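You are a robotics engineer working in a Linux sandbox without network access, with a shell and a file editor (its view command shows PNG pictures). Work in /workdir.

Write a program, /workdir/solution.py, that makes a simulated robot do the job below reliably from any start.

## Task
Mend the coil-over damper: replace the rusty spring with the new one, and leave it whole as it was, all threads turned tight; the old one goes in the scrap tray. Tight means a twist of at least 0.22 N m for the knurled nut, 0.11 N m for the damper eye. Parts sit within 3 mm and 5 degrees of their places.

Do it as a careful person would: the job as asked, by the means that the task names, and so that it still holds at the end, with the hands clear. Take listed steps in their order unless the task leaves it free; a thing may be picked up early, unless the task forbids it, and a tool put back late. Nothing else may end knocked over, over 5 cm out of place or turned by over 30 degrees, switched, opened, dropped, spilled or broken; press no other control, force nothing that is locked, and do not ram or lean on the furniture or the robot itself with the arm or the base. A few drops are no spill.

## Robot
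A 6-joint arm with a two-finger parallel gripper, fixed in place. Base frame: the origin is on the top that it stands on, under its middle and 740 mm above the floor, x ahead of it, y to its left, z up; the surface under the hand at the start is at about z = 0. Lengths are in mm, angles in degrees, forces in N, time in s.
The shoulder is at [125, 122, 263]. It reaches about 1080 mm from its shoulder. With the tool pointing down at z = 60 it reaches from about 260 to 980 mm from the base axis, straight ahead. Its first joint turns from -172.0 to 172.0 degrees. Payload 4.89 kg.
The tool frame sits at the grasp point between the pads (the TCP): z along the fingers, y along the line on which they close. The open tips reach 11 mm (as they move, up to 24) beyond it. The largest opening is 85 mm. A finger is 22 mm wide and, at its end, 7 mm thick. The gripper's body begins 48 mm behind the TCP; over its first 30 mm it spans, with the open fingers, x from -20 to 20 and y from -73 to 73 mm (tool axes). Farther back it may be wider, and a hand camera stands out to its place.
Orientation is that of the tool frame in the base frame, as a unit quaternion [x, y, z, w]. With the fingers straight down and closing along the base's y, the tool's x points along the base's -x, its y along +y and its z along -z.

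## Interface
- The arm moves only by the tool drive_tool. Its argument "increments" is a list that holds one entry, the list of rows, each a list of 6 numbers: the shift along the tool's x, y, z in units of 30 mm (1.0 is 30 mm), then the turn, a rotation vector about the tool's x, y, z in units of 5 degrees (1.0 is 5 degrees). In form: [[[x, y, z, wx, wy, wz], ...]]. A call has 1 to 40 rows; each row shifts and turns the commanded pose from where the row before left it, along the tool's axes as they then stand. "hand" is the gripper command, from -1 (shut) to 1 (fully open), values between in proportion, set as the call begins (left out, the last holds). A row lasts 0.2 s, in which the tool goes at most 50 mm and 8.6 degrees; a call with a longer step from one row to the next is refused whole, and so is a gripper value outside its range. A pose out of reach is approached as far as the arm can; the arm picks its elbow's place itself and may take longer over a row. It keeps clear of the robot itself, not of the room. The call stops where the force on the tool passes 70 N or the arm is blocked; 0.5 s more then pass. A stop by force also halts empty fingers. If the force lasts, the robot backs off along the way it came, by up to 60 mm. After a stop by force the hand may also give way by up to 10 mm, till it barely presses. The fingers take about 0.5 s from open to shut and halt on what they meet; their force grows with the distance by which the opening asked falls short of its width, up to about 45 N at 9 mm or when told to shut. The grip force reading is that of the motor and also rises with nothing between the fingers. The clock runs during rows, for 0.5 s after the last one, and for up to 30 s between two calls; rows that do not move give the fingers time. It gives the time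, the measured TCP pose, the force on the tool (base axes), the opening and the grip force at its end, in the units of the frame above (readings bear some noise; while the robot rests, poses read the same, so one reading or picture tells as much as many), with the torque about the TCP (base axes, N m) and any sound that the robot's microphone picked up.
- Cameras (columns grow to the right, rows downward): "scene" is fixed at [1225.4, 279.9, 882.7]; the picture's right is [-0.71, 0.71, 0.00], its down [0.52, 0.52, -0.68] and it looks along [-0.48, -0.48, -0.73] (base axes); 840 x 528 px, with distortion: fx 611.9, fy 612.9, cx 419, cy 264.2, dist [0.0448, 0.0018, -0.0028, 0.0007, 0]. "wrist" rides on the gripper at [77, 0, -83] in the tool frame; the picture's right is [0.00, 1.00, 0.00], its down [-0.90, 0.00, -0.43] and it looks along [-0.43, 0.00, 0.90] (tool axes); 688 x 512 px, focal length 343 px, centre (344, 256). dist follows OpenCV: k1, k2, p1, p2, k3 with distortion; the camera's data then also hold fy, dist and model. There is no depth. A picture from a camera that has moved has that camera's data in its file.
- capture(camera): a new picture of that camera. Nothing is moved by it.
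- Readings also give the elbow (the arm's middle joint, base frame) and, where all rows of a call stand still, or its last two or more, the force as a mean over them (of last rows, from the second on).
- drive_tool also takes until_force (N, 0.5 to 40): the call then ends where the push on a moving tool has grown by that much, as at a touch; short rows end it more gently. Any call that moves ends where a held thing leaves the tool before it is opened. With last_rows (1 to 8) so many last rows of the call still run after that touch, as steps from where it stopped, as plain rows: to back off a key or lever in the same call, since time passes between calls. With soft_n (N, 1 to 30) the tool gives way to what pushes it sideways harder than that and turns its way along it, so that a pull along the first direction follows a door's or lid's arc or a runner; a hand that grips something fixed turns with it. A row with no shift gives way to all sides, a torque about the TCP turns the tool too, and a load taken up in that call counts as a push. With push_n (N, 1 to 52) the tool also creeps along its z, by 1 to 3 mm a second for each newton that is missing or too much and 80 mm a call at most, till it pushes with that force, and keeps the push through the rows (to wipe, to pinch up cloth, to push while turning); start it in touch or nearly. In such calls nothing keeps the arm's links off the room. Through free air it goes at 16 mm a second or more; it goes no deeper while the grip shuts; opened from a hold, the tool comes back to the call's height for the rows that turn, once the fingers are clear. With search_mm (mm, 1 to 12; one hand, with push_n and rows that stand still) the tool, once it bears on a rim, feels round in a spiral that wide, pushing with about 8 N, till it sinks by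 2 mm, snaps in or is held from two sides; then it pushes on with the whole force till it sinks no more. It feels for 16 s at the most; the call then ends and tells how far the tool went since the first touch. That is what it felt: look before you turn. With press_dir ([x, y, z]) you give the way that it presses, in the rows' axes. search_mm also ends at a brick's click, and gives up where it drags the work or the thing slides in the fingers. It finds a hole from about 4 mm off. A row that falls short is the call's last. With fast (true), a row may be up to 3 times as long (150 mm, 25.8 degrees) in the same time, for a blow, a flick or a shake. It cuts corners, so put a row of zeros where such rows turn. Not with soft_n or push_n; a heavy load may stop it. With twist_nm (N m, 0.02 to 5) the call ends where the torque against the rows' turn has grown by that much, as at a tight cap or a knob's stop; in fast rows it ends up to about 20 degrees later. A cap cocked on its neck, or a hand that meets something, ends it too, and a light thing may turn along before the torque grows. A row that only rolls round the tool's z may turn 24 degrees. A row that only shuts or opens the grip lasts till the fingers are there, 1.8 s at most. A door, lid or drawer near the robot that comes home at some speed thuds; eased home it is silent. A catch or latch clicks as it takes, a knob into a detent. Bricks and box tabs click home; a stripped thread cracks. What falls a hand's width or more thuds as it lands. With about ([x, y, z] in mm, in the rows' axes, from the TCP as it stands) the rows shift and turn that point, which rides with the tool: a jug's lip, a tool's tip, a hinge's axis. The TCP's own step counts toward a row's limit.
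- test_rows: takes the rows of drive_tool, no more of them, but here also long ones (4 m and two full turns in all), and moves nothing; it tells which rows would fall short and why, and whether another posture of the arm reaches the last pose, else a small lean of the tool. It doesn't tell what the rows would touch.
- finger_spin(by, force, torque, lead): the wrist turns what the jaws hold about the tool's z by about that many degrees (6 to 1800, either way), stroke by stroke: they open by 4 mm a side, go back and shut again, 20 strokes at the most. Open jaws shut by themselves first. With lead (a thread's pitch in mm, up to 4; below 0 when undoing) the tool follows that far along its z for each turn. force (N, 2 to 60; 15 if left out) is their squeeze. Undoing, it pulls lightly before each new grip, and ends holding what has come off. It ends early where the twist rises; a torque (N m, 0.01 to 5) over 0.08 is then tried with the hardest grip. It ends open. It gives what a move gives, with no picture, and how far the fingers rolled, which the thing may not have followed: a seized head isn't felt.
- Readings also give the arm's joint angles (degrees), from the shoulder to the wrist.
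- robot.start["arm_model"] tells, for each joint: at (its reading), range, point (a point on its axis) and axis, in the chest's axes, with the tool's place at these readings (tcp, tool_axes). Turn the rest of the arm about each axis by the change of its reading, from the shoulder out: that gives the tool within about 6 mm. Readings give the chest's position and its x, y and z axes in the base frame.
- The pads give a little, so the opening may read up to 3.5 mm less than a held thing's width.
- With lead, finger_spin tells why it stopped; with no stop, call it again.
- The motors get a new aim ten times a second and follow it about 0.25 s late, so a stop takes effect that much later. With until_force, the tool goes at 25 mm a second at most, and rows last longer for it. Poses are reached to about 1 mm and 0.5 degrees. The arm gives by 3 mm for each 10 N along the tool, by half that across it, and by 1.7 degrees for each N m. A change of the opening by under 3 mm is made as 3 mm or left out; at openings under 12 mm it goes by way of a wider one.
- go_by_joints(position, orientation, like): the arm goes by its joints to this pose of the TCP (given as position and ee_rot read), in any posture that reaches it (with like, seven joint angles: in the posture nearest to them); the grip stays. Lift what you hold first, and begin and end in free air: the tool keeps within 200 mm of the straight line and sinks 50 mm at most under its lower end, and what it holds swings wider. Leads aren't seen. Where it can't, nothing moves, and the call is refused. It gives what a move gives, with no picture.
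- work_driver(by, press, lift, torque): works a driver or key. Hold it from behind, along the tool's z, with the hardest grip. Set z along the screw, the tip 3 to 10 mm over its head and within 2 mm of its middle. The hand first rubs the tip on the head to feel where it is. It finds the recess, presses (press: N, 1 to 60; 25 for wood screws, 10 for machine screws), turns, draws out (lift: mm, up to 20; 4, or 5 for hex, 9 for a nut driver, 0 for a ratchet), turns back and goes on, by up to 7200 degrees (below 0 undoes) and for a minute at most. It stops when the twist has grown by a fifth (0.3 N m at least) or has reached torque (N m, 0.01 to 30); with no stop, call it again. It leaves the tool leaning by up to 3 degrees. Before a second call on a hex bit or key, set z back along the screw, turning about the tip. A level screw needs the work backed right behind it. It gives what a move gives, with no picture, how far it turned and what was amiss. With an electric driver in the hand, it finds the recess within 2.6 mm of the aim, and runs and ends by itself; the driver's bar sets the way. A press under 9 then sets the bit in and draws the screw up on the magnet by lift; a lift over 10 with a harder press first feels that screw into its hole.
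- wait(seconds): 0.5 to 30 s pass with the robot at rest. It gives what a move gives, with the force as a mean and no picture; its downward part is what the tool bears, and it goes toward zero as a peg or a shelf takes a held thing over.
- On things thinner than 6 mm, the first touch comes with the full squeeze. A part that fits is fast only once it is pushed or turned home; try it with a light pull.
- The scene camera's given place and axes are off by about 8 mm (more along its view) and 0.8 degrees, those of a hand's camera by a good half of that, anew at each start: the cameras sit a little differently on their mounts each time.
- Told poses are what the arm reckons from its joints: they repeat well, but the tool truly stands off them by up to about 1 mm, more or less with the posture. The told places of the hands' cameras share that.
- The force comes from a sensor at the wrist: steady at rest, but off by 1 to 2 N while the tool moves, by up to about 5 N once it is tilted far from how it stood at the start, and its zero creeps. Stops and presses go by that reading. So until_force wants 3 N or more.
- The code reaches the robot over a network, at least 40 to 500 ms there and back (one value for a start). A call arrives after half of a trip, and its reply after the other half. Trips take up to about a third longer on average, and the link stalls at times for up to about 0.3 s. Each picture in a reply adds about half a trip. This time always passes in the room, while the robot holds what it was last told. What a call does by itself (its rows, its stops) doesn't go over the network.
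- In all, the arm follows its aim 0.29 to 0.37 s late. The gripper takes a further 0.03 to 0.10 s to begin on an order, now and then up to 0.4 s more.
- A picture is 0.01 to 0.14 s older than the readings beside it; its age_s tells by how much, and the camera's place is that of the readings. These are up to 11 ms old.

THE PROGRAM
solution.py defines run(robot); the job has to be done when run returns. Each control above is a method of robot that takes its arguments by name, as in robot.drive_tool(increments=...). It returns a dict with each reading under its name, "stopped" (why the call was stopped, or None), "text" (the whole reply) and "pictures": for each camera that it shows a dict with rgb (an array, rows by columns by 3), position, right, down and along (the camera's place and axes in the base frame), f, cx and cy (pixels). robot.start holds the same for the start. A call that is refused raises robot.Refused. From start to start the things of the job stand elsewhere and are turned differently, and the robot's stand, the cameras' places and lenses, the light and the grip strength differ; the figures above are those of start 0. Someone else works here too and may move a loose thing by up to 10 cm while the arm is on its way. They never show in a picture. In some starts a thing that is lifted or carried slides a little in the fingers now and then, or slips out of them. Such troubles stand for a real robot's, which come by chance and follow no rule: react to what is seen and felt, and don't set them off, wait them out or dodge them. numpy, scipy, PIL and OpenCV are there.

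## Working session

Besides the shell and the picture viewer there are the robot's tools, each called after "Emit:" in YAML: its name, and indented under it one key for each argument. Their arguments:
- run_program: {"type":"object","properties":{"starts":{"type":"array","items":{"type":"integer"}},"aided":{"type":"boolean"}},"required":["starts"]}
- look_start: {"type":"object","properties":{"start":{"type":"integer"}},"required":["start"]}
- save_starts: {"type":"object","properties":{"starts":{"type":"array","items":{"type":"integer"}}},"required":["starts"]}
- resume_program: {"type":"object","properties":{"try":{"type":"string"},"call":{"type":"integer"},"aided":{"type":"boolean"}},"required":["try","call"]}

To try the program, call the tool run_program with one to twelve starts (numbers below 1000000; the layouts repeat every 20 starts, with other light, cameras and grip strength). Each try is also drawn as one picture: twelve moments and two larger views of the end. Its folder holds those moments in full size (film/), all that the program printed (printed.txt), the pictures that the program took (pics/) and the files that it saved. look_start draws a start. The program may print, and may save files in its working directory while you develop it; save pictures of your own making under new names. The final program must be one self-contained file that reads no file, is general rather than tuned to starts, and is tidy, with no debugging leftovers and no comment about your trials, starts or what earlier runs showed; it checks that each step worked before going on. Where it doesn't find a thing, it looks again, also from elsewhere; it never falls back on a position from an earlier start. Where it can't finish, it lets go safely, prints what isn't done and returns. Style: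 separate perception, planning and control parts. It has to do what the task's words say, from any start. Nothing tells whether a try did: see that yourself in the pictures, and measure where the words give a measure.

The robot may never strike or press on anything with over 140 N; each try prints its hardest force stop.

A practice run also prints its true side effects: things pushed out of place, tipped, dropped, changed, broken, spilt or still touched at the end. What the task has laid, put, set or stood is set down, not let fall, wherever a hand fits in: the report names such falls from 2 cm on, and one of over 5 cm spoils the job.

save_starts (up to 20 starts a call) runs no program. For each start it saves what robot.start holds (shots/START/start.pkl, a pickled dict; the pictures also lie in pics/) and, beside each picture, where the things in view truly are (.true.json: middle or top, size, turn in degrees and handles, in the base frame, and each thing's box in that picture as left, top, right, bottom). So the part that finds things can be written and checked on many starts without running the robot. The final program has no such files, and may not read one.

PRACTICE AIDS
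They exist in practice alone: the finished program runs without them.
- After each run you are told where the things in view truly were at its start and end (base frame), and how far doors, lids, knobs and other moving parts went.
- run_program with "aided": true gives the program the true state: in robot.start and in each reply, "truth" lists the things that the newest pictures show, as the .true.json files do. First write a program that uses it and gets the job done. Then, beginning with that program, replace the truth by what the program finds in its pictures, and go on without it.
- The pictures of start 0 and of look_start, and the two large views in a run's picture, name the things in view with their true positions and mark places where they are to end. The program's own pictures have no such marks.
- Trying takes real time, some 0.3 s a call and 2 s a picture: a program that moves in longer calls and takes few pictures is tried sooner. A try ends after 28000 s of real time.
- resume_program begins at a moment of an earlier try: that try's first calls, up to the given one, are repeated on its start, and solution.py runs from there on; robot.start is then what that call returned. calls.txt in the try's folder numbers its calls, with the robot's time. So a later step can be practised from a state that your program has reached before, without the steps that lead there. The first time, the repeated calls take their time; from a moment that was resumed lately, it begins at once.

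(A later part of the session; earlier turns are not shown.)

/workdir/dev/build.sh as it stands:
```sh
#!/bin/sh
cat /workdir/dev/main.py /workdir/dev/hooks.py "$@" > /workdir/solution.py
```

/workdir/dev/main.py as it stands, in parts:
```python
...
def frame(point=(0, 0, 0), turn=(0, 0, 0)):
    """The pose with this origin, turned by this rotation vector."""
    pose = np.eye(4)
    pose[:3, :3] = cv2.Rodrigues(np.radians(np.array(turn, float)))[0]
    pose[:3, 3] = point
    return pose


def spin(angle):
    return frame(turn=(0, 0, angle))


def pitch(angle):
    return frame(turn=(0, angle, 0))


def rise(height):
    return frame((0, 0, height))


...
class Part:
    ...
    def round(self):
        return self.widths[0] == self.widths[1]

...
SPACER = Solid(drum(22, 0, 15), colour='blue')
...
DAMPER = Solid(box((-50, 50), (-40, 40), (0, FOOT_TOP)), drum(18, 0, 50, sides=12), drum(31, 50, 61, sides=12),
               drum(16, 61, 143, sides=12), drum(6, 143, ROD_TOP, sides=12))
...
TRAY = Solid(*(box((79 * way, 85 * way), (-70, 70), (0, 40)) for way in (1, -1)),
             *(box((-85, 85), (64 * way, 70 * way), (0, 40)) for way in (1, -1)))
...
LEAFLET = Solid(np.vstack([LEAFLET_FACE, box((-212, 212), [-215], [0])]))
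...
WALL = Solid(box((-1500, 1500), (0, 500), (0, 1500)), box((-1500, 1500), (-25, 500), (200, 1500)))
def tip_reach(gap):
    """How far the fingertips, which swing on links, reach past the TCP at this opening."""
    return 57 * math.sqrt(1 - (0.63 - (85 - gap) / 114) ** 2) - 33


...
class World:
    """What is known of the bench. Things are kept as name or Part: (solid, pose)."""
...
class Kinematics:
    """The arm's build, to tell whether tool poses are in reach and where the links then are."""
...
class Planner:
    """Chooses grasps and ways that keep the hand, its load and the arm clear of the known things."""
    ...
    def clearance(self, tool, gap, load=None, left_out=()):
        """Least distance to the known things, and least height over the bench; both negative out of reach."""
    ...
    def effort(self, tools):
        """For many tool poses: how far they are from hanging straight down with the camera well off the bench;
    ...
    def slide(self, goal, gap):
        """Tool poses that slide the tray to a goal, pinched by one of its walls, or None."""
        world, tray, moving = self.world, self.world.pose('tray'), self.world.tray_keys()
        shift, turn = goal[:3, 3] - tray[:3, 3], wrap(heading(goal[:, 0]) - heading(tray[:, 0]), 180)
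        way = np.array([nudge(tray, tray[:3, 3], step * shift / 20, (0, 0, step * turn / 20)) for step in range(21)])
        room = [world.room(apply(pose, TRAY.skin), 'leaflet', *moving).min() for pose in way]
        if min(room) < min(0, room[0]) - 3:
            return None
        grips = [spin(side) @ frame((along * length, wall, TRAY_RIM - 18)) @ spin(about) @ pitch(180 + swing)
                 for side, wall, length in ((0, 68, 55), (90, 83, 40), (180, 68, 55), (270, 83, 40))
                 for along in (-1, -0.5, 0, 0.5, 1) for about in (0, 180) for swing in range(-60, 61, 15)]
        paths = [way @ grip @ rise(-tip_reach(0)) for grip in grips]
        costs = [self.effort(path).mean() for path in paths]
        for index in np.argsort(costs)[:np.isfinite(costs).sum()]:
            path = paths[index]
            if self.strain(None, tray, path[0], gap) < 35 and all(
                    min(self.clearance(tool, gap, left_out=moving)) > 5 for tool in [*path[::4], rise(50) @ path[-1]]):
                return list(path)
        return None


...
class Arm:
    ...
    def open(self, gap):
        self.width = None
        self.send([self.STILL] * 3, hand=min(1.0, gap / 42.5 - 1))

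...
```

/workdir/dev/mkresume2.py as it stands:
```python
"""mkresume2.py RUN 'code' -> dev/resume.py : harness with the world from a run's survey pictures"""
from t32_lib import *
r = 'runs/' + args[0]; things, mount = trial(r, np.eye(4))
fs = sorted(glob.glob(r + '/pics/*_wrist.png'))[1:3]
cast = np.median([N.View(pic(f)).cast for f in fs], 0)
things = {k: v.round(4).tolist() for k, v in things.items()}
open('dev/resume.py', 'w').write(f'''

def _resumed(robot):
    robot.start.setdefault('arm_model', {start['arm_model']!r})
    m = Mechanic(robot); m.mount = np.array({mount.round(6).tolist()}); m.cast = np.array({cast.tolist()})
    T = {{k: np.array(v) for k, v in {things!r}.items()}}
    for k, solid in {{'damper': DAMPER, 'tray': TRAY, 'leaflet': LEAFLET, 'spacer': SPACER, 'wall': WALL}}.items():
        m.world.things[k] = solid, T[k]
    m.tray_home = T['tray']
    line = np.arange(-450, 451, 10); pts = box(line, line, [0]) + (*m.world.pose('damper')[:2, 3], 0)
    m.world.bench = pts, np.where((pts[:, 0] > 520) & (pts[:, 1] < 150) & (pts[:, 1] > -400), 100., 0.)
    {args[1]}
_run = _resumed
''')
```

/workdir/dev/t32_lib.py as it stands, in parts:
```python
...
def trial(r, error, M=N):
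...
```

```bash
cd /workdir && cat > dev/t41.py <<'EOF'
from t32_lib import *
solids = {'damper': DAMPER, 'tray': TRAY, 'leaflet': LEAFLET, 'spacer': SPACER, 'wall': WALL}
for s, shift in ((170, (90, 0, 0)), (168, (50, -50, 0))):
    things, mount = trial(runs[s], np.eye(4)); home = things['tray']
    w = World(); P = Planner(w, Kinematics(start))
    for k in solids: w.things[k] = solids[k], things[k]
    tray = frame(shift) @ home; w.things['tray'] = TRAY, tray
    if tray[:2, 0] @ tray[:2, 3] < 0: tray = tray @ spin(180)
    print(s)
    for y in (68, -68):
      for along in (-55, -27, 0):
        for swing in (15, 30, 45, 60):
            best = None
            for about, sign in ((0, -1), (180, 1)):
                tool = tray @ frame((along, y, 22)) @ spin(about) @ pitch(180 + sign * swing) @ rise(-tip_reach(0))
                if not np.isfinite(P.effort(tool[None])[0]): continue
                rooms = {k: round(P.clearance(tool, 30, left_out=[j for j in w.things if j != k])[0]) for k in ('tray', 'damper', 'leaflet')}
                print(' ', y, along, swing, about, rooms, 'h', round(P.clearance(tool, 30)[1]), 'above', [round(P.clearance(rise(l) @ tool, 30)[0]) for l in (25, 55, 85)],
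                      'at home', [round(P.clearance(frame(-np.array(shift)) @ tool, 30, left_out=[j for j in w.things if j != k])[0]) for k in ('damper', 'leaflet')])
EOF
python3 dev/t41.py
```

```text
170
  68 -55 30 0 {'tray': 1, 'damper': -27, 'leaflet': 57} h 17 above [-2, 28, 52] at home [13, 58]
  68 -55 30 180 {'tray': 1, 'damper': -27, 'leaflet': 57} h 17 above [-2, 28, 52] at home [13, 58]
  68 -55 45 0 {'tray': -2, 'damper': -38, 'leaflet': 62} h 14 above [-28, -28, -5] at home [3, 53]
  68 -55 45 180 {'tray': -2, 'damper': -38, 'leaflet': 62} h 14 above [-28, -28, -5] at home [3, 53]
  68 -55 60 0 {'tray': -2, 'damper': -31, 'leaflet': 56} h -16 above [-17, -17, -17] at home [0, 58]
  68 -27 45 0 {'tray': 7, 'damper': -51, 'leaflet': 93} h 14 above [-51, -35, -5] at home [8, 53]
  68 -27 60 0 {'tray': -2, 'damper': -43, 'leaflet': 74} h -16 above [-43, -43, -37] at home [0, 53]
  68 0 45 0 {'tray': 11, 'damper': -34, 'leaflet': 76} h 14 above [-26, -25, -5] at home [-3, 84]
  68 0 60 0 {'tray': 0, 'damper': -55, 'leaflet': 73} h -16 above [-55, -55, -45] at home [2, 76]
  -68 -55 30 0 {'tray': 1, 'damper': -1, 'leaflet': 28} h 17 above [0, 30, 53] at home [-7, 31]
  -68 -55 30 180 {'tray': 1, 'damper': -1, 'leaflet': 28} h 17 above [0, 30, 53] at home [-7, 31]
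  -68 -55 45 0 {'tray': -2, 'damper': -27, 'leaflet': 10} h 14 above [-23, -17, -2] at home [4, 19]
  -68 -55 45 180 {'tray': -2, 'damper': -27, 'leaflet': 10} h 14 above [-23, -17, -2] at home [4, 19]
  -68 -55 60 0 {'tray': -2, 'damper': -28, 'leaflet': -28} h -16 above [-17, -14, -14] at home [0, 6]
  -68 -55 60 180 {'tray': -2, 'damper': -28, 'leaflet': -28} h 13 above [-17, -14, -14] at home [0, 6]
  -68 -27 45 0 {'tray': 7, 'damper': -16, 'leaflet': 7} h 14 above [-16, -7, -3] at home [-5, 16]
  -68 -27 45 180 {'tray': 7, 'damper': -16, 'leaflet': 7} h 14 above [-16, -7, -3] at home [-5, 16]
  -68 -27 60 0 {'tray': -2, 'damper': -32, 'leaflet': -31} h -16 above [-19, -18, -18] at home [1, -15]
  -68 -27 60 180 {'tray': -2, 'damper': -32, 'leaflet': -31} h 13 above [-19, -18, -18] at home [1, -15]
168
  68 -55 30 0 {'tray': 1, 'damper': -26, 'leaflet': 63} h 17 above [-1, 29, 53] at home [15, 52]
  68 -55 30 180 {'tray': 1, 'damper': -26, 'leaflet': 63} h 17 above [-1, 29, 53] at home [15, 52]
  68 -55 45 0 {'tray': -2, 'damper': -16, 'leaflet': 54} h 14 above [-16, -6, -4] at home [4, 56]
  68 -55 45 180 {'tray': -2, 'damper': -16, 'leaflet': 54} h 14 above [-16, -6, -4] at home [4, 56]
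  68 -55 60 0 {'tray': -2, 'damper': -10, 'leaflet': 55} h -16 above [-10, 5, 5] at home [0, 53]
  68 -27 45 0 {'tray': 7, 'damper': -43, 'leaflet': 52} h 14 above [-33, -33, -4] at home [8, 91]
  68 -27 45 180 {'tray': 7, 'damper': -43, 'leaflet': 52} h 14 above [-33, -33, -4] at home [9, 91]
  68 -27 60 0 {'tray': -2, 'damper': -37, 'leaflet': 54} h -16 above [-22, -22, -22] at home [0, 54]
  68 0 60 0 {'tray': 0, 'damper': -47, 'leaflet': 55} h -16 above [-47, -47, -38] at home [3, 61]
  -68 -55 45 0 {'tray': -2, 'damper': -26, 'leaflet': 39} h 14 above [-23, -16, -2] at home [3, 44]
  -68 -55 45 180 {'tray': -2, 'damper': -26, 'leaflet': 39} h 14 above [-23, -16, -2] at home [3, 44]
  -68 -55 60 0 {'tray': -2, 'damper': -21, 'leaflet': 6} h -16 above [-13, -9, -9] at home [0, 17]
  -68 -55 60 180 {'tray': -2, 'damper': -21, 'leaflet': 6} h 13 above [-13, -9, -9] at home [0, 17]
  -68 -27 60 0 {'tray': -2, 'damper': -33, 'leaflet': 2} h -16 above [-19, -19, -19] at home [1, 12]
  -68 -27 60 180 {'tray': -2, 'damper': -33, 'leaflet': 2} h 13 above [-19, -19, -19] at home [1, 12]
```

```bash
cd /workdir && python3 - <<'EOF'
s = open('dev/main.py').read()
old = "for along in (-1, -0.5, 0, 0.5, 1) for about in (0, 180) for swing in range(-60, 61, 15)]"
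assert s.count(old) == 1
s = s.replace(old, "for along in (-1, -0.9, -0.5, 0, 0.5, 0.9, 1) for about in (0, 180) for swing in range(-45, 46, 3)]")
s = s.replace("((0, 68, 55), (90, 83, 40), (180, 68, 55), (270, 83, 40))", "((0, 68, 56), (90, 83, 41), (180, 68, 56), (270, 83, 41))")
open('dev/main.py', 'w').write(s)
EOF
export OMP_NUM_THREADS=1; python3 dev/t40.py 170 168 163 > /tmp/a.txt 2>&1 & cd /workdir && OMP_NUM_THREADS=1 python3 dev/t40.py 159 156 157 > /tmp/b.txt 2>&1; wait; cat /tmp/a.txt /tmp/b.txt; sed -n 160,200p runs/032_start136/calls.txt | tr '\n' ';'
```

```text
  no plan [97.  3. -0.] spring inside 1137
  no plan [ 81. -30.  -0.] spring inside 1126
  no plan [92. 22. -0.]  1130
  no plan [84.  2. -0.] spring inside 1124
170 10 of 14 leans [12, 15, 12, 15, 9, 15, 21, 9, 9, 9] 0.3s each
  no plan [ 85. -29.  -0.] spring inside 1116
  no plan [ 97. -15.  -0.]  1113
  no plan [ 63. -69.  -0.] spring inside 1135
  no plan [-12. -88.  -0.]  1107
  no plan [ 18. -60.  -0.]  1101
  no plan [ 31. -63.  -0.] spring inside 1111
  no plan [ 47. -56.  -0.]  1115
168 7 of 14 leans [18, 18, 21, 18, 18, 15, 18] 0.3s each
  no plan [ 50. -24.  -0.]  1106
  no plan [98. 16. -0.] spring inside 1145
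  no plan [93. 19. -0.]  1140
  no plan [ 56. -24.  -0.] spring inside 1112
  no plan [ 76. -36.  -0.]  1134
163 9 of 14 leans [18, 15, 12, 15, 9, 18, 21, 15, 18] 0.3s each
159 14 of 14 leans [18, 0, 15, 12, 12, 0, 9, 9, 15, 12, 15, 12, 0, 9] 0.2s each
156 14 of 14 leans [9, 12, 18, 9, 12, 9, 18, 12, 15, 21, 12, 9, 9, 15] 0.2s each
  no plan [ 46. -56.  -0.] spring inside 1113
  no plan [ 79. -58.  -0.]  1134
  no plan [ 83. -15.  -0.] spring inside 1103
  no plan [ 69. -40.  -0.] spring inside 1114
  no plan [ 68. -70.  -0.]  1137
157 9 of 14 leans [18, 18, 18, 18, 15, 18, 18, 18, 18] 0.3s each
160 288.5 s drive_tool;161 288.6 s capture;162 292.7 s drive_tool;163 292.9 s capture;164 294.6 s drive_tool;165 294.8 s capture;166 295.9 s drive_tool;167 297.6 s drive_tool;168 299.9 s drive_tool;169 301.4 s drive_tool;170 302.8 s drive_tool;171 302.9 s capture;172 305.1 s drive_tool;173 309.7 s drive_tool;174 309.8 s capture;175 311.2 s drive_tool;176 314.8 s drive_tool;177 314.9 s capture;178 316.7 s drive_tool;179 320.8 s drive_tool;180 320.9 s capture;181 323.4 s drive_tool;182 328.0 s wait;183 329.5 s drive_tool;184 331.1 s drive_tool;185 332.8 s drive_tool;186 334.7 s drive_tool;187 334.8 s capture;188 338.6 s drive_tool;189 338.8 s capture;190 341.6 s drive_tool;191 341.7 s capture;192 347.1 s drive_tool;193 347.2 s capture;194 350.9 s drive_tool;195 351.0 s capture;196 353.8 s drive_tool;197 353.9 s capture;198 356.8 s drive_tool;199 360.9 s drive_tool;200 361.0 s capture;
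```

```bash
cd /workdir && python3 dev/mkresume2.py 032_start136 "m.world.put(NEW_SPRING, T['new spring']); m.load = OLD_SPRING, np.eye(4); m.recover(); [(m.last_seen.update({p: np.array(c)}), m.locate(p)) for p, c in ((RETAINER, (850., -5, 8)), (NUT, (730., 0, 5)), (EYE, (600., -155, 20)))]; print(m.persist(m.scrap, OLD_SPRING), m.persist(m.restore_tray), m.flaws); m.withdraw()" && sh dev/build.sh dev/resume.py && tail -1 runs/024_start75/calls.txt
```

```text
585 1150.2 s drive_tool
```

Emit:
resume_program:
  try: "032_start136"
  call: 181
  aided: false

```text
start 136: the program ran to its end; ended at 811 s after 256 calls; force stops 0; side effects: scrap tray was pushed out of place; picture: runs/039_start136/film.png
truly, at the start (base frame, mm): new spring middle [722.0, -128.0, 45.0], turned -168.0 degrees; spring retainer middle [810.0, -155.0, 154.0], turned 180.0 degrees; knurled nut middle [810.0, -155.0, 167.0], turned 180.0 degrees; damper eye middle [810.0, -155.0, 194.0], turned 180.0 degrees; rusty spring middle [810.0, -155.0, 107.0], turned 180.0 degrees; scrap tray top [1030.0, -155.0, 4.0], turned 180.0 degrees
truly, at the end (base frame, mm): new spring middle [722.0, -128.0, 45.0], turned -168.0 degrees; spring retainer middle [800.0, -5.0, 8.0], turned -179.0 degrees; knurled nut middle [601.0, -186.0, 5.0], turned 128.0 degrees; damper eye middle [660.0, -5.0, 21.0], turned -180.0 degrees; rusty spring middle [1151.0, -150.0, 46.0], turned -137.0 degrees; scrap tray top [1115.0, -195.0, 4.0], turned -162.0 degrees
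Setback: the scrap tray cannot be brought back to its place.
Setback: the scrap tray cannot be brought back to its place.
Setback: the scrap tray cannot be brought back to its place.
Setback: the scrap tray cannot be brought back to its place.
Setback: the scrap tray cannot be brought back to its place.
Setback: the scrap tray cannot be brought back to its place.
Setback: the scrap tray cannot be brought back to its place.
Setback: the scrap tray cannot be brought back to its place.
Setback: the scrap tray cannot be brought back to its place.
Setback: the scrap tray cannot be brought back to its place.
True False ['the rusty spring fell into the tray and cannot be gripped to set it down']
```

```bash
cd /workdir && cp dev/main_v13.py solution.py && d=$(ls -d runs/*_start136 | tail -1) && echo $d && grep -v "^      #\|settle\|measure_hold\|find_tray\|track_tray" $d/log.txt | cut -c1-150 | sed -n '/== scrap/,$p' | head -50
```

```text
runs/039_start136
== scrap (rusty spring) at call 26
== restore_tray () at call 26
  tray_is_home() -> False [0.3s]
== inspect (rusty spring, [1170.0, -156.2, 28.8]) at call 34
  find_body() -> (<[1135.9, -190.1, 28.8] head 134.1 tilt 90.0>, 0.42) [0.7s]
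  inspect(rusty spring) -> True [1.0s]
  slide() -> None [0.5s]
  !! restore_tray: the scrap tray cannot be brought back to its place
  transfer(rusty spring) -> None [0.1s]
== rearrange (rusty spring) at call 38
  transfer(rusty spring) -> None [0.1s]
  transfer(rusty spring) -> None [0.1s]
== draw_out (rusty spring) at call 38
  drag(rusty spring) -> None [0.1s]
  !! draw_out: the rusty spring cannot be gripped where it is
  !! rearrange: the rusty spring cannot be gripped where it is
== inspect (rusty spring, [1167.5, -149.4, 28.8]) at call 40
  find_body() -> (<[1135.4, -190.6, 28.8] head 133.7 tilt 90.0>, 0.43) [0.7s]
  inspect(rusty spring) -> True [1.0s]
  scrap(rusty spring) -> None [4.6s]
== restore_tray () at call 44
  tray_is_home() -> False [0.3s]
== inspect (rusty spring, [1167.2, -160.4, 28.8]) at call 52
  find_body() -> (<[1139.7, -186.0, 28.8] head 133.4 tilt 90.0>, 0.37) [0.7s]
  inspect(rusty spring) -> False [1.0s]
== inspect (rusty spring, [1167.2, -160.4, 28.8]) at call 56
  find_body() -> (<[1141.1, -185.2, 28.8] head 134.3 tilt 90.0>, 0.39) [0.7s]
  inspect(rusty spring) -> False [1.0s]
== inspect (rusty spring, [1151.9, -154.6, 28.8]) at call 66
  find_body() -> (<[1134.9, -186.7, 28.8] head 128.3 tilt 90.0>, 0.39) [0.6s]
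  inspect(rusty spring) -> False [0.9s]
== inspect (rusty spring, [1167.2, -160.4, 28.8]) at call 72
  find_body() -> (<[1137.8, -189.4, 28.8] head 135.5 tilt 90.0>, 0.36) [0.7s]
  inspect(rusty spring) -> False [0.9s]
== inspect (rusty spring, [1136.5, -160.4, 28.8]) at call 76
  find_body() -> (<[1137.5, -191.9, 28.8] head 153.1 tilt 90.0>, 0.40) [0.5s]
  inspect(rusty spring) -> True [0.8s]
  slide() -> None [0.5s]
  !! restore_tray: the scrap tray cannot be brought back to its place
== recover () at call 80
  recover() -> None [0.0s]
== restore_tray () at call 83
  tray_is_home() -> False [0.3s]
== inspect (rusty spring, [1171.7, -151.1, 28.8]) at call 91
  find_body() -> (<[1135.1, -190.8, 28.8] head 135.3 tilt 90.0>, 0.45) [0.7s]
  inspect(rusty spring) -> True [0.9s]
  slide() -> None [0.4s]
  !! restore_tray: the scrap tray cannot be brought back to its place
== recover () at call 95
  recover() -> None [0.0s]
```

```bash
cd /workdir; md5sum solution.py dev/main_v13.py dev/main.py; wc -l dev/main.py; ls runs | tail -20; cat dev/mkresume2.py; cat dev/build.sh
```

```text
6e56fe9bb492e49643cbceedc4d0d301  solution.py
6e56fe9bb492e49643cbceedc4d0d301  dev/main_v13.py
1f1cf12272b40ca9690adfceada53102  dev/main.py
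1694 dev/main.py
035_start157
035_start158
035_start159
035_start160
035_start161
036_start152
036_start162
036_start163
036_start164
036_start165
036_start166
036_start167
036_start168
036_start169
036_start170
036_start171
036_start172
037_start170
038_start170
039_start136
"""mkresume2.py RUN 'code' -> dev/resume.py : harness with the world from a run's survey pictures"""
from t32_lib import *
r = 'runs/' + args[0]; things, mount = trial(r, np.eye(4))
fs = sorted(glob.glob(r + '/pics/*_wrist.png'))[1:3]
cast = np.median([N.View(pic(f)).cast for f in fs], 0)
things = {k: v.round(4).tolist() for k, v in things.items()}
open('dev/resume.py', 'w').write(f'''

def _resumed(robot):
    robot.start.setdefault('arm_model', {start['arm_model']!r})
    m = Mechanic(robot); m.mount = np.array({mount.round(6).tolist()}); m.cast = np.array({cast.tolist()})
    T = {{k: np.array(v) for k, v in {things!r}.items()}}
    for k, solid in {{'damper': DAMPER, 'tray': TRAY, 'leaflet': LEAFLET, 'spacer': SPACER, 'wall': WALL}}.items():
        m.world.things[k] = solid, T[k]
    m.tray_home = T['tray']
    line = np.arange(-450, 451, 10); pts = box(line, line, [0]) + (*m.world.pose('damper')[:2, 3], 0)
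    m.world.bench = pts, np.where((pts[:, 0] > 520) & (pts[:, 1] < 150) & (pts[:, 1] > -400), 100., 0.)
    {args[1]}
_run = _resumed
''')
#!/bin/sh
cat /workdir/dev/main.py /workdir/dev/hooks.py "$@" > /workdir/solution.py
```

```bash
cd /workdir; sed -n 1,520p dev/main.py
```

```text
"""Mend a coil-over damper: swap its rusty spring for the new one and put the old one in the scrap tray.

The eye, the nut and the retainer come off and are parked on the bench; the springs are swapped; the
three parts go back on and the threads are turned tight. Things are found by fitting their outlines to
the pictures. Poses are 4 x 4 matrices in the base frame; lengths are in mm, angles in degrees.
"""
import contextlib
import itertools
import math
from dataclasses import dataclass
from functools import cached_property, lru_cache

import cv2
import numpy as np
from numpy.linalg import inv, norm
from scipy.spatial import ConvexHull
from scipy.spatial.transform import Rotation


class Setback(Exception):
    """A step did not go as it should."""


class Stuck(Setback):
    """A thing lies where the hand cannot get at it."""


# ======================================================================================================
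# Geometry
# ======================================================================================================

def frame(point=(0, 0, 0), turn=(0, 0, 0)):
    """The pose with this origin, turned by this rotation vector."""
    pose = np.eye(4)
    pose[:3, :3] = cv2.Rodrigues(np.radians(np.array(turn, float)))[0]
    pose[:3, 3] = point
    return pose


def spin(angle):
    return frame(turn=(0, 0, angle))


def pitch(angle):
    return frame(turn=(0, angle, 0))


def rise(height):
    return frame((0, 0, height))


def nudge(pose, pivot, shift, turn):
    """The pose shifted, and turned about a point."""
    return frame(np.add(pivot, shift), turn) @ frame(np.negative(pivot)) @ pose


def turn_of(pose):
    return Rotation.from_matrix(pose[:3, :3]).as_rotvec(degrees=True)


def apply(pose, points):
    return np.asarray(points) @ pose[:3, :3].T + pose[:3, 3]


def heading(vector):
    return math.degrees(math.atan2(vector[1], vector[0]))


def tilt(pose):
    return math.degrees(math.acos(np.clip(pose[2, 2], -1, 1)))


def wrap(angle, period=360):
    return (angle + period / 2) % period - period / 2


def circle(count):
    angles = np.arange(count) * 2 * np.pi / count
    return np.stack([np.cos(angles), np.sin(angles)], 1)


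def box(x, y, z):
    return np.array(list(itertools.product(x, y, z)), float)


def drum(radius, low, high, bevel=0.0, sides=40):
    rings = {(radius, low + bevel), (radius, high - bevel), (radius - bevel, low), (radius - bevel, high)}
    return np.array([[*(r * way), z] for r, z in sorted(rings) for way in circle(sides)])


def posture(point, yaw, lean=(0, 0)):
    """A tool pose: fingers down, turned by yaw, then swung toward the level direction lean by its length."""
    return frame(point, (lean[1], -lean[0], 0)) @ spin(yaw) @ pitch(180)


def angles(tool):
    """Yaw and lean of a tool pose; the yaw is counted on from the middle of the wrist's range."""
    lean = tool[:2, 2] / max(norm(tool[:2, 2]), 1e-9) * (180 - tilt(tool))
    level = frame(turn=(-lean[1], lean[0], 0)) @ tool
    middle = easy_yaw(apply(tool, (0, 0, -240)))
    return middle + wrap(heading(level[:, 1]) - 90 - middle), lean


def easy_yaw(point):
    """The yaw at which the last joint is about in the middle of its range, with the wrist over this point."""
    return heading(point) - 11


def glide(start, end, step=25):
    """Tool poses from start (left out) to end, each within one row of the one before."""
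    (yaw, lean), (end_yaw, end_lean) = angles(start), angles(end)
    shift, turn, swing = end[:3, 3] - start[:3, 3], end_yaw - yaw, end_lean - lean
    count = max(1, math.ceil(norm(shift) / step), math.ceil((abs(turn) + norm(swing)) / 8))
    return [posture(start[:3, 3] + part * shift, yaw + part * turn, lean + part * swing)
            for part in np.arange(1, count + 1) / count]


class Solid:
    """A body made of convex pieces, each given by its corners."""

    def __init__(self, *pieces, colour=None):
        self.colour = colour
        self.pieces = pieces
        self.corners = np.vstack(pieces)
        self.middle = (self.corners.min(0) + self.corners.max(0)) / 2
        self.radius = norm(self.corners - self.middle, axis=1).max()
        self.planes = [np.unique(ConvexHull(piece).equations.round(4), axis=0) for piece in pieces]

    @cached_property
    def skin(self):
        """Points spread over the surface."""
        mix = np.array([(a, b, 16 - a - b) for a in range(17) for b in range(17 - a)]) / 16
        points = np.vstack([self.corners] + [(mix @ piece[ConvexHull(piece).simplices]).reshape(-1, 3)
                                             for piece in self.pieces])
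        return points[np.unique(np.round(points / 9), axis=0, return_index=True)[1]]

    def heights(self, pose):
        z = apply(pose, self.corners)[:, 2]
        return z.min(), z.max()

    def distance(self, pose, points):
        """How far at least points lie outside the body; negative inside."""
        local = apply(inv(pose), points)
        gaps = norm(local - self.middle, axis=1) - self.radius
        near = gaps < 100
        gaps[near] = np.min([(local[near] @ p[:, :3].T + p[:, 3]).max(1) for p in self.planes], 0)
        return gaps

    def hides(self, pose, eye, points):
        """Which of the lines from the eye to the points pass through the body."""
        eye, points = apply(inv(pose), eye), apply(inv(pose), points)
        hidden = np.zeros(len(points), bool)
        for planes in self.planes:
            speed = (points - eye) @ planes[:, :3].T + 1e-9
            when = -(planes[:, :3] @ eye + planes[:, 3]) / speed
            hidden |= np.where(speed < 0, when, 0).max(1) < np.where(speed > 0, when, 1).min(1).clip(max=1)
        return hidden


# ======================================================================================================
# Shapes and sizes of the things and of the hand. A thing's frame has its origin at its foot, z up.
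# ======================================================================================================

UPRIGHT = [spin(yaw) for yaw in range(0, 360, 15)]


@dataclass(frozen=True)
class Thread:
    pitch: float
    turns: float
    torque: float       # to tighten with, N m
    slack: float = 0    # by this angle it is tight before its last turn is full


@dataclass(frozen=True, eq=False)
class Part:
    name: str
    solid: Solid
    seat: float         # height of its foot on the damper
    widths: tuple       # across its y and its x
    stations: tuple     # heights at which it can be gripped; the first is the usual one
    bites: tuple        # how far the fingertips reach past a station: from above and from the side
    likeness: float     # the share of its outline that has to fit for it to count as seen
    symmetric: bool = False     # its two ends look alike
    thread: Thread = None

    @property
    def round(self):
        return self.widths[0] == self.widths[1]

    @property
    def entry(self):
        """The height of its foot where, put on the damper, it meets its thread or else its seat."""
        return self.seat + (self.thread.pitch * self.thread.turns if self.thread else 0)

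    @property
    def flip(self):
        """The change of pose that turns it upside down in its place."""
        return nudge(np.eye(4), self.solid.middle, 0, (180, 0, 0))

    def grasp(self, turn=0, swing=0, station=None):
        """A tool pose in the part's frame, and the width between the pads."""
        width = self.widths[round(turn / 90) % 2]
        return (rise(station or self.stations[0]) @ spin(turn) @ pitch(180 + swing)
                @ rise(self.bites[abs(swing) > 40] - tip_reach(width))), width

    def resting(self, turn):
        pose = turn @ frame(-self.solid.middle)
        return rise(-self.solid.heights(pose)[0]) @ pose

    @cached_property
    def rests(self):
        """The ways it can lie on the bench: upright, on its side and upside down."""
        upright = [spin(yaw) for yaw in range(0, 1 if self.round else 180, 15)]
        lying = [self.resting(spin(yaw) @ pitch(90) @ spin(90)) for yaw in range(0, 360, 15)]
        return [upright, lying] + [[self.flip]] * (self.round and not self.symmetric)

    @cached_property
    def lying(self):
        return [rest @ spin(side) for rest in self.rests[1] for side in (0, 180)]


EYE_RING = apply(frame((0, 0, 28.2), (90, 0, 0)), drum(14.4, -5.9, 5.9, 1))
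EYE = Part('damper eye', Solid(drum(9, 0, 16, 0.8), EYE_RING, colour='brass'),
           seat=173, widths=(16, 29), stations=(28,), bites=(10, 10), likeness=0.35, thread=Thread(1.25, 4, 0.18, 6))
NUT = Part('knurled nut', Solid(drum(16.5, 0, 10), colour='red'), symmetric=True,
           seat=162, widths=(33, 33), stations=(5, 16), bites=(3.2, 9), likeness=0.55, thread=Thread(1.5, 6, 0.38))
RETAINER = Part('spring retainer', Solid(drum(27, 6, 16, 0.7), drum(17, 0, 6), colour='blue'),
                seat=146, widths=(53, 53), stations=(11, 17), bites=(5, 5), likeness=0.6)
OLD_SPRING, NEW_SPRING = (Part(name, Solid(drum(24.8, 0, 90, 0.7), colour=colour), symmetric=True,
                               seat=62, widths=(50, 50), stations=(75, 50), bites=(11, 19), likeness=0.4)
                          for name, colour in (('rusty spring', 'rust'), ('new spring', 'yellow')))

SPACER = Solid(drum(22, 0, 15), colour='blue')
ROD_TOP, FOOT_TOP = 182, 12
DAMPER = Solid(box((-50, 50), (-40, 40), (0, FOOT_TOP)), drum(18, 0, 50, sides=12), drum(31, 50, 61, sides=12),
               drum(16, 61, 143, sides=12), drum(6, 143, ROD_TOP, sides=12))
TRAY_FLOOR, TRAY_RIM = 4, 40
TRAY_OUTLINE = Solid(np.vstack([drum(10, 2, 39, sides=16) + corner for corner in box((-75, 75), (-60, 60), [0])]),
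                     colour='red')
TRAY = Solid(*(box((79 * way, 85 * way), (-70, 70), (0, 40)) for way in (1, -1)),
             *(box((-85, 85), (64 * way, 70 * way), (0, 40)) for way in (1, -1)))
LEAFLET_FACE = apply(frame(turn=(28, 0, 0)), box((-212, 212), (-1, 0), (0, 303)))
LEAFLET_OUTLINE = Solid(LEAFLET_FACE, colour='not bench')
LEAFLET = Solid(np.vstack([LEAFLET_FACE, box((-212, 212), [-215], [0])]))
# Higher up, where the arm's thick joints pass, the wall is given a margin.
WALL = Solid(box((-1500, 1500), (0, 500), (0, 1500)), box((-1500, 1500), (-25, 500), (200, 1500)))


def tip_reach(gap):
    """How far the fingertips, which swing on links, reach past the TCP at this opening."""
    return 57 * math.sqrt(1 - (0.63 - (85 - gap) / 114) ** 2) - 33


@lru_cache(None)
def fingers(gap):
    tip, side = tip_reach(gap), gap / 2
    pad = np.vstack([box((-11, 11), (side, side + 8), (tip - 38, tip)),
                     box((-8, 8), [side + 14], (tip - 45, tip - 18))])
    link = np.vstack([box((-14, 14), (side + 4, side + 32), (tip - 52, tip - 39)),
                      box((-20, 20), (10, side / 2 + 52), [-62])])
    return Solid(*(piece * (1, way, 1) for piece in (pad, link) for way in (1, -1)))


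HAND = Solid(box((-20, 20), (-73, 73), (-78, -48)), drum(42, -170, -78, sides=16),
             np.vstack([box((58, 100), (-23, 23), (-112, -73)), box([30], (-15, 15), (-135, -105))]))
CAMERA = (77, 0, -83)
LINK_RADIUS = 48
SAG = 25    # room to leave under a load, which may slide in the fingers


# ======================================================================================================
# Perception
# ======================================================================================================

# Hue, least and greatest saturation of each colour, once a picture is balanced on the bench top.
COLOURS = {'red': (-3, 0.35, 9), 'rust': (-42, 0.25, 1.1), 'yellow': (-82, 0.4, 9), 'brass': (-68, -0.06, 0.62),
           'blue': (135, 0.42, 9), 'bench': (135, 0.1, 0.42), 'white': (135, -0.25, 0.1)}
BENCH_TINT = (-0.15, 0.15)


def ramp(value, width):
    return np.clip(0.5 + value / width, 0, 1)


def sample(image, pixels):
    """Image values at places given as rows x columns x 2."""
    pixels = np.clip(pixels, -1e4, 1e4).astype(np.float32)
    return cv2.remap(image, pixels, None, cv2.INTER_LINEAR, borderMode=cv2.BORDER_REPLICATE)


class View:
    """A picture with its camera. Screens are (solid, pose) of bodies right in front of the camera. The cast is
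    the bench top's tint in this camera; where it is not known, the bluest broad surface is taken for the bench."""

    def __init__(self, picture, screens=(), mount=np.eye(4), cast=None):
        self.told = np.eye(4)
        self.told[:3] = np.transpose([picture[key] for key in ('right', 'down', 'along', 'position')])
        self.pose = self.told @ mount
        self.screens = list(screens)
        self.focal = np.array([picture['f'], picture.get('fy', picture['f'])])
        self.centre = np.array([picture['cx'], picture['cy']])
        self.lens = picture.get('dist', np.zeros(5))
        self.rgb = cv2.GaussianBlur(picture['rgb'].astype(np.float32), (0, 0), 0.7)
        light = np.log(self.rgb + 8)
        self.tint = light[..., [0, 2]] - light[..., 1:2]
        blueness, lit = self.tint[..., 1] - self.tint[..., 0], self.rgb[..., 1] >= min(55, np.median(self.rgb[..., 1]))
        level = np.percentile(blueness[lit], 90) if cast is None else cast[1] - cast[0] + 0.04
        bench = lit & (np.abs(blueness - level) < 0.18)
        self.cast = np.median(self.tint[bench], 0) if cast is None or bench.mean() > 0.02 else cast
        self.tint += BENCH_TINT - self.cast
        self.brightness = light[..., 1] - np.median(light[..., 1][bench] if bench.any() else light)
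        self.shares = {}
        self.open = np.pad(np.ones(np.array(bench.shape) - 4, np.float32), 2)
        for solid, pose in self.screens:
            for piece in solid.pieces:
                cv2.fillConvexPoly(self.open, cv2.convexHull(self.project(apply(pose, piece)).astype(np.int32)), 0)

    def share(self, colour):
        """How well each pixel has this colour, from 0 to 1."""
        if colour == 'not bench':
            return 1 - self.share('bench')
        if colour not in self.shares:
            hue, least, most = COLOURS[colour]
            along, across = np.moveaxis(self.tint @ spin(hue)[:2, :2].astype(np.float32), -1, 0)
            share = (ramp(along - least, 0.1 + 0.3 * abs(least)) * ramp(most - along, 0.1)
                     * ramp(0.12 + 0.2 * np.abs(along) - np.abs(across), 0.1))
            if colour in ('white', 'bench', 'brass'):
                share *= ramp(self.brightness + (0.1 if colour == 'white' else 0.9), 0.3)
            self.shares[colour] = share.astype(np.float32)
        return self.shares[colour]

    def project(self, points, camera=None):
        local = apply(inv(self.pose if camera is None else camera), points)
        flat = local[..., :2] / np.maximum(local[..., 2:], 1)
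        k1, k2, p1, p2, _ = self.lens
        if k1:
            x, y = flat[..., 0], flat[..., 1]
            r2 = np.minimum(x * x + y * y, 2)
            flat = flat * (1 + k1 * r2 + k2 * r2 * r2)[..., None] + np.stack(
                [2 * p1 * x * y + p2 * (r2 + 2 * x * x), 2 * p2 * x * y + p1 * (r2 + 2 * y * y)], -1)
        return flat * self.focal + self.centre

    def shows(self, points, screens=()):
        """Which points lie in the picture with nothing known in front of them."""
        seen = (np.abs(self.project(points) - self.centre) < self.centre - 4).all(-1)
        for solid, pose in [*self.screens, *screens]:
            seen[seen] = ~solid.hides(pose, self.pose[:3, 3], points[seen])
        return seen

    def amid_bench(self, points):
        """Which points the picture shows with mostly bare bench round them."""
        around = cv2.blur(self.share('bench'), (81, 81))
        u, v = self.project(points).clip(0, np.array(around.shape[::-1]) - 1).astype(int).T
        return self.shows(points) & (around[v, u] > 0.6)


def contrast(view, solid, poses, screens):
    """For many poses at once: how much more of its colour lies just inside a body's outline than just
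    outside it, summed over the part of the outline that is in view, and how large that part is."""
    ways = circle(24).astype(np.float32)
    corners = solid.corners[::1 + 2 * (len(solid.corners) // 72)]
    middles = poses[:, :3, :3] @ solid.middle + poses[:, :3, 3]
    centres = view.project(middles).astype(np.float32)
    pixels = view.project(corners @ poses[:, :3, :3].swapaxes(1, 2) + poses[:, None, :3, 3]).astype(np.float32)
    support = ((pixels - centres[:, None]) @ ways.T).max(1)
    radii = (support[:, None] / (ways @ ways.T).clip(1e-3)).min(2)
    rings = [centres[:, None] + (size * radii + extra)[..., None] * ways
             for size, extra in ((0.75, 0), (0.9, 0), (1.08, 1), (1.25, 2))]
    deep, inside, outside, far = (sample(view.share(solid.colour), ring) for ring in rings)
    seen = sample(view.open, rings[1]) * sample(view.open, rings[2])
    rays = middles - view.pose[:3, 3]
    fronts = middles - solid.radius * rays / norm(rays, axis=1, keepdims=True)
    for screen, pose in screens:
        seen[screen.hides(pose, view.pose[:3, 3], fronts)] = 0
    return ((deep + inside - outside - far) / 2 * seen).mean(1), seen.mean(1)


def hunt(views, group, poses, screens=(), least=0.25, doubt=0.25):
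    """Of many poses for a group of (solid, pose in the group), the one that suits the pictures best, or None.
    The greater the doubt, the more it counts against a pose that little of it is in view."""
    solid, offset = group[0]
    middles = poses[:, :3, :3] @ apply(offset, solid.middle) + poses[:, :3, 3]
    likely = np.zeros(len(poses), bool)
    for view in views:
        size = int(1.5 * solid.radius * view.focal[0] / np.median(norm(middles - view.pose[:3, 3], axis=1))) + 1
        blurred = cv2.blur(view.share(solid.colour) * view.open, (size, size))
        u, v = view.project(middles).clip(0, np.array(blurred.shape[::-1]) - 1).astype(int).T
        likely |= blurred[v, u] > 0.12
    poses, best = poses[likely], None
    for batch in (poses[first:first + 4000] for first in range(0, len(poses), 4000)):
        total, seen = np.sum([contrast(view, solid, batch @ offset, screens)
                              for view in views for solid, offset in group], 0) / len(group)
        scores = total / (seen + doubt * len(views))
        if scores.max() > least:
            best, least = batch[scores.argmax()], scores.max()
    return best


def grid(centre, radius, step):
    """The points of a round grid on the bench."""
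    line = np.arange(-radius, radius + 1.0, step)
    points = np.stack(np.meshgrid(line, line, [0]), -1).reshape(-1, 3)
    return points[norm(points, axis=1) <= radius] + (*centre[:2], 0)


def scatter(points, rests):
    """Each of these resting poses at each of the points."""
    poses = np.repeat(np.array(rests)[None], len(points), 0)
    poses[..., :3, 3] += points[:, None]
    return poses.reshape(-1, 4, 4)


def outline(view, solid, pose, screens):
    """Visible points of a body's outline: in its own frame, in the picture, and their outward normals."""
    points, normals, eye = [], [], view.pose[:3, 3]
    for piece in solid.pieces:
        pixels = view.project(apply(pose, piece))
        ring = cv2.convexHull(pixels.astype(np.float32), returnPoints=False)[:, 0]
        lengths = norm(pixels[np.roll(ring, -1)] - pixels[ring], axis=1)
        ends = np.cumsum(lengths)
        steps = np.linspace(0, ends[-1], int(np.clip(ends[-1] / 3, 16, 160)), endpoint=False)
        side = np.searchsorted(ends, steps, 'right')
        first, second = ring[side], np.roll(ring, -1)[side]
        back = ((ends[side] - steps) / lengths[side])[:, None]
        found = piece[first] * back + piece[second] * (1 - back)
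        normal = (pixels[second] - pixels[first])[:, ::-1] * (1, -1) / lengths[side, None]
        rays = apply(pose, found) + 0.8 * normal @ view.pose[:3, :2].T - eye
        keep = view.shows(eye + 0.985 * rays, screens) & ~solid.hides(pose, eye, eye + 2 * rays)
        points.append(found[keep])
        normals.append(normal[keep])
    points = np.vstack(points)
    return points, view.project(apply(pose, points)), np.vstack(normals)


def find_edges(view, colour, pixels, normals, reach):
    """Where the colour ends along each normal, within reach (pixels), and how clear that edge is (0 to 1)."""
    offsets = np.arange(-reach - 3, reach + 3.1, 0.5)
    lines = pixels[:, None] + offsets[:, None] * normals[:, None]
    total, rgb = np.cumsum(sample(view.share(colour), lines), 1), sample(view.rgb, lines)
    drop = ((total[:, 4:-8] - total[:, :-12]) - (total[:, 11:-1] - total[:, 7:-5])).clip(0) / 4
    step = norm(rgb[:, 7:-5] - rgb[:, 5:-7], axis=-1)
    best = (drop * np.sqrt(step)).argmax(1)
    weights = (step * (np.abs(np.arange(step.shape[1]) - best[:, None]) <= 2)) ** 3 + 1e-9
    shifts = weights @ offsets[6:-6] / weights.sum(1)
    return pixels + shifts[:, None] * normals, drop[np.arange(len(best)), best]


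def refine(views, model, spread, screens=(), reaches=(10, 6, 3, 2)):
    """Fit outlines to pictures. model(x) gives a list of (solid, pose) and the camera's mount (None keeps it);
    x starts at 0 and is expected within spread. Returns x and the share of outline that lies on clear edges."""
    spread = np.array(spread, float)
    x = np.zeros(len(spread))

    def misses(x):
        bodies, mount = model(x)
        return np.concatenate([
            ((view.project(apply(bodies[index][1], points), None if mount is None else view.told @ mount) - edges)
             * normals).sum(1) for view, index, points, normals, edges, _ in matches])

    for reach in reaches:
        bodies, mount = model(x)
        matches = []
        for view, (index, (solid, pose)) in itertools.product(views, enumerate(bodies)):
            if mount is not None:
                view.pose = view.told @ mount
            points, pixels, normals = outline(view, solid, pose, [*screens, *bodies[:index], *bodies[index + 1:]])
            if len(points) > 5:
                matches.append((view, index, points, normals, *find_edges(view, solid.colour, pixels, normals, reach)))
        if not matches:
            return x, 0.0
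        clear = np.concatenate([match[-1] for match in matches])
        for _ in range(3):
            miss = misses(x)
            slopes = np.array([(misses(x + 1e-3 * step) - miss) / 1e-3 for step in np.diag(spread)])
            weighted = slopes * 0.25 * clear ** 2 / (1 + (miss / (0.25 * reach)) ** 2)
            x = x - spread * np.linalg.solve(weighted @ slopes.T + np.eye(len(x)), weighted @ miss + x / spread)
    return x, float(np.mean((np.abs(misses(x)) < 1.5) & (clear > 0.25)))


def settle(views, solid, guess, screens=(), spread=(5, 5, 0, 0, 0, 10), reaches=(14, 10, 6, 3, 2)):
    """A body's fitted pose and how well it fits; spread is the freedom in shift and turn along the base's axes."""
    def moved(x):
        return nudge(guess, apply(guess, solid.middle), x[:3], x[3:])

    x, quality = refine(views, lambda x: ([(solid, moved(x))], None), np.add(spread, 1e-3), screens, reaches)
    return moved(x), quality


def find_damper(views):
    """Roughly where the assembled damper stands, or None."""
    group = [(part.solid, rise(part.seat)) for part in (RETAINER, NUT, OLD_SPRING)]
    return hunt(views, group, scatter(grid((0, 0), 1050, 5), [np.eye(4)]), least=0.18)


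def calibrate(views, damper):
    """From views all round the damper: its pose (x along the eye), the hand camera's true mount, and the fit.
    A mount that is far off also misleads the guess, so a poor fit is begun afresh from points round that."""
    def fit(origin, yaw):
        def model(x):
            pose = frame((*(origin + x[:2]), 0), (0, 0, yaw + x[2]))
            return [(part.solid, pose @ rise(part.seat)) for part in (RETAINER, EYE)], frame(x[3:6], x[6:])

        x, quality = refine(views, model, (5, 5, 20, 4, 4, 6, 0.5, 0.5, 0.5), reaches=(30, 20, 12, 8, 5, 3, 2, 2))
        bodies, mount = model(x)
        return bodies[0][1] @ rise(-RETAINER.seat), mount, quality

    fits = []
    for offset in [(0, 0), *(12 * circle(6)), *(24 * circle(10))]:
        fits += [fit(damper[:2, 3] + offset, yaw) for yaw in range(0, 180, 30)]
        best = max(fits, key=lambda result: result[2])
        if best[2] > 0.7:
            break
    for view in views:
        view.pose = view.told @ best[1]
    return best


def fit_leaflet(views, guess, screens):
    return settle(views, LEAFLET_OUTLINE, guess, screens, (20, 20, 0, 0, 0, 5), (25, 25, 16, 10, 6, 3))
```

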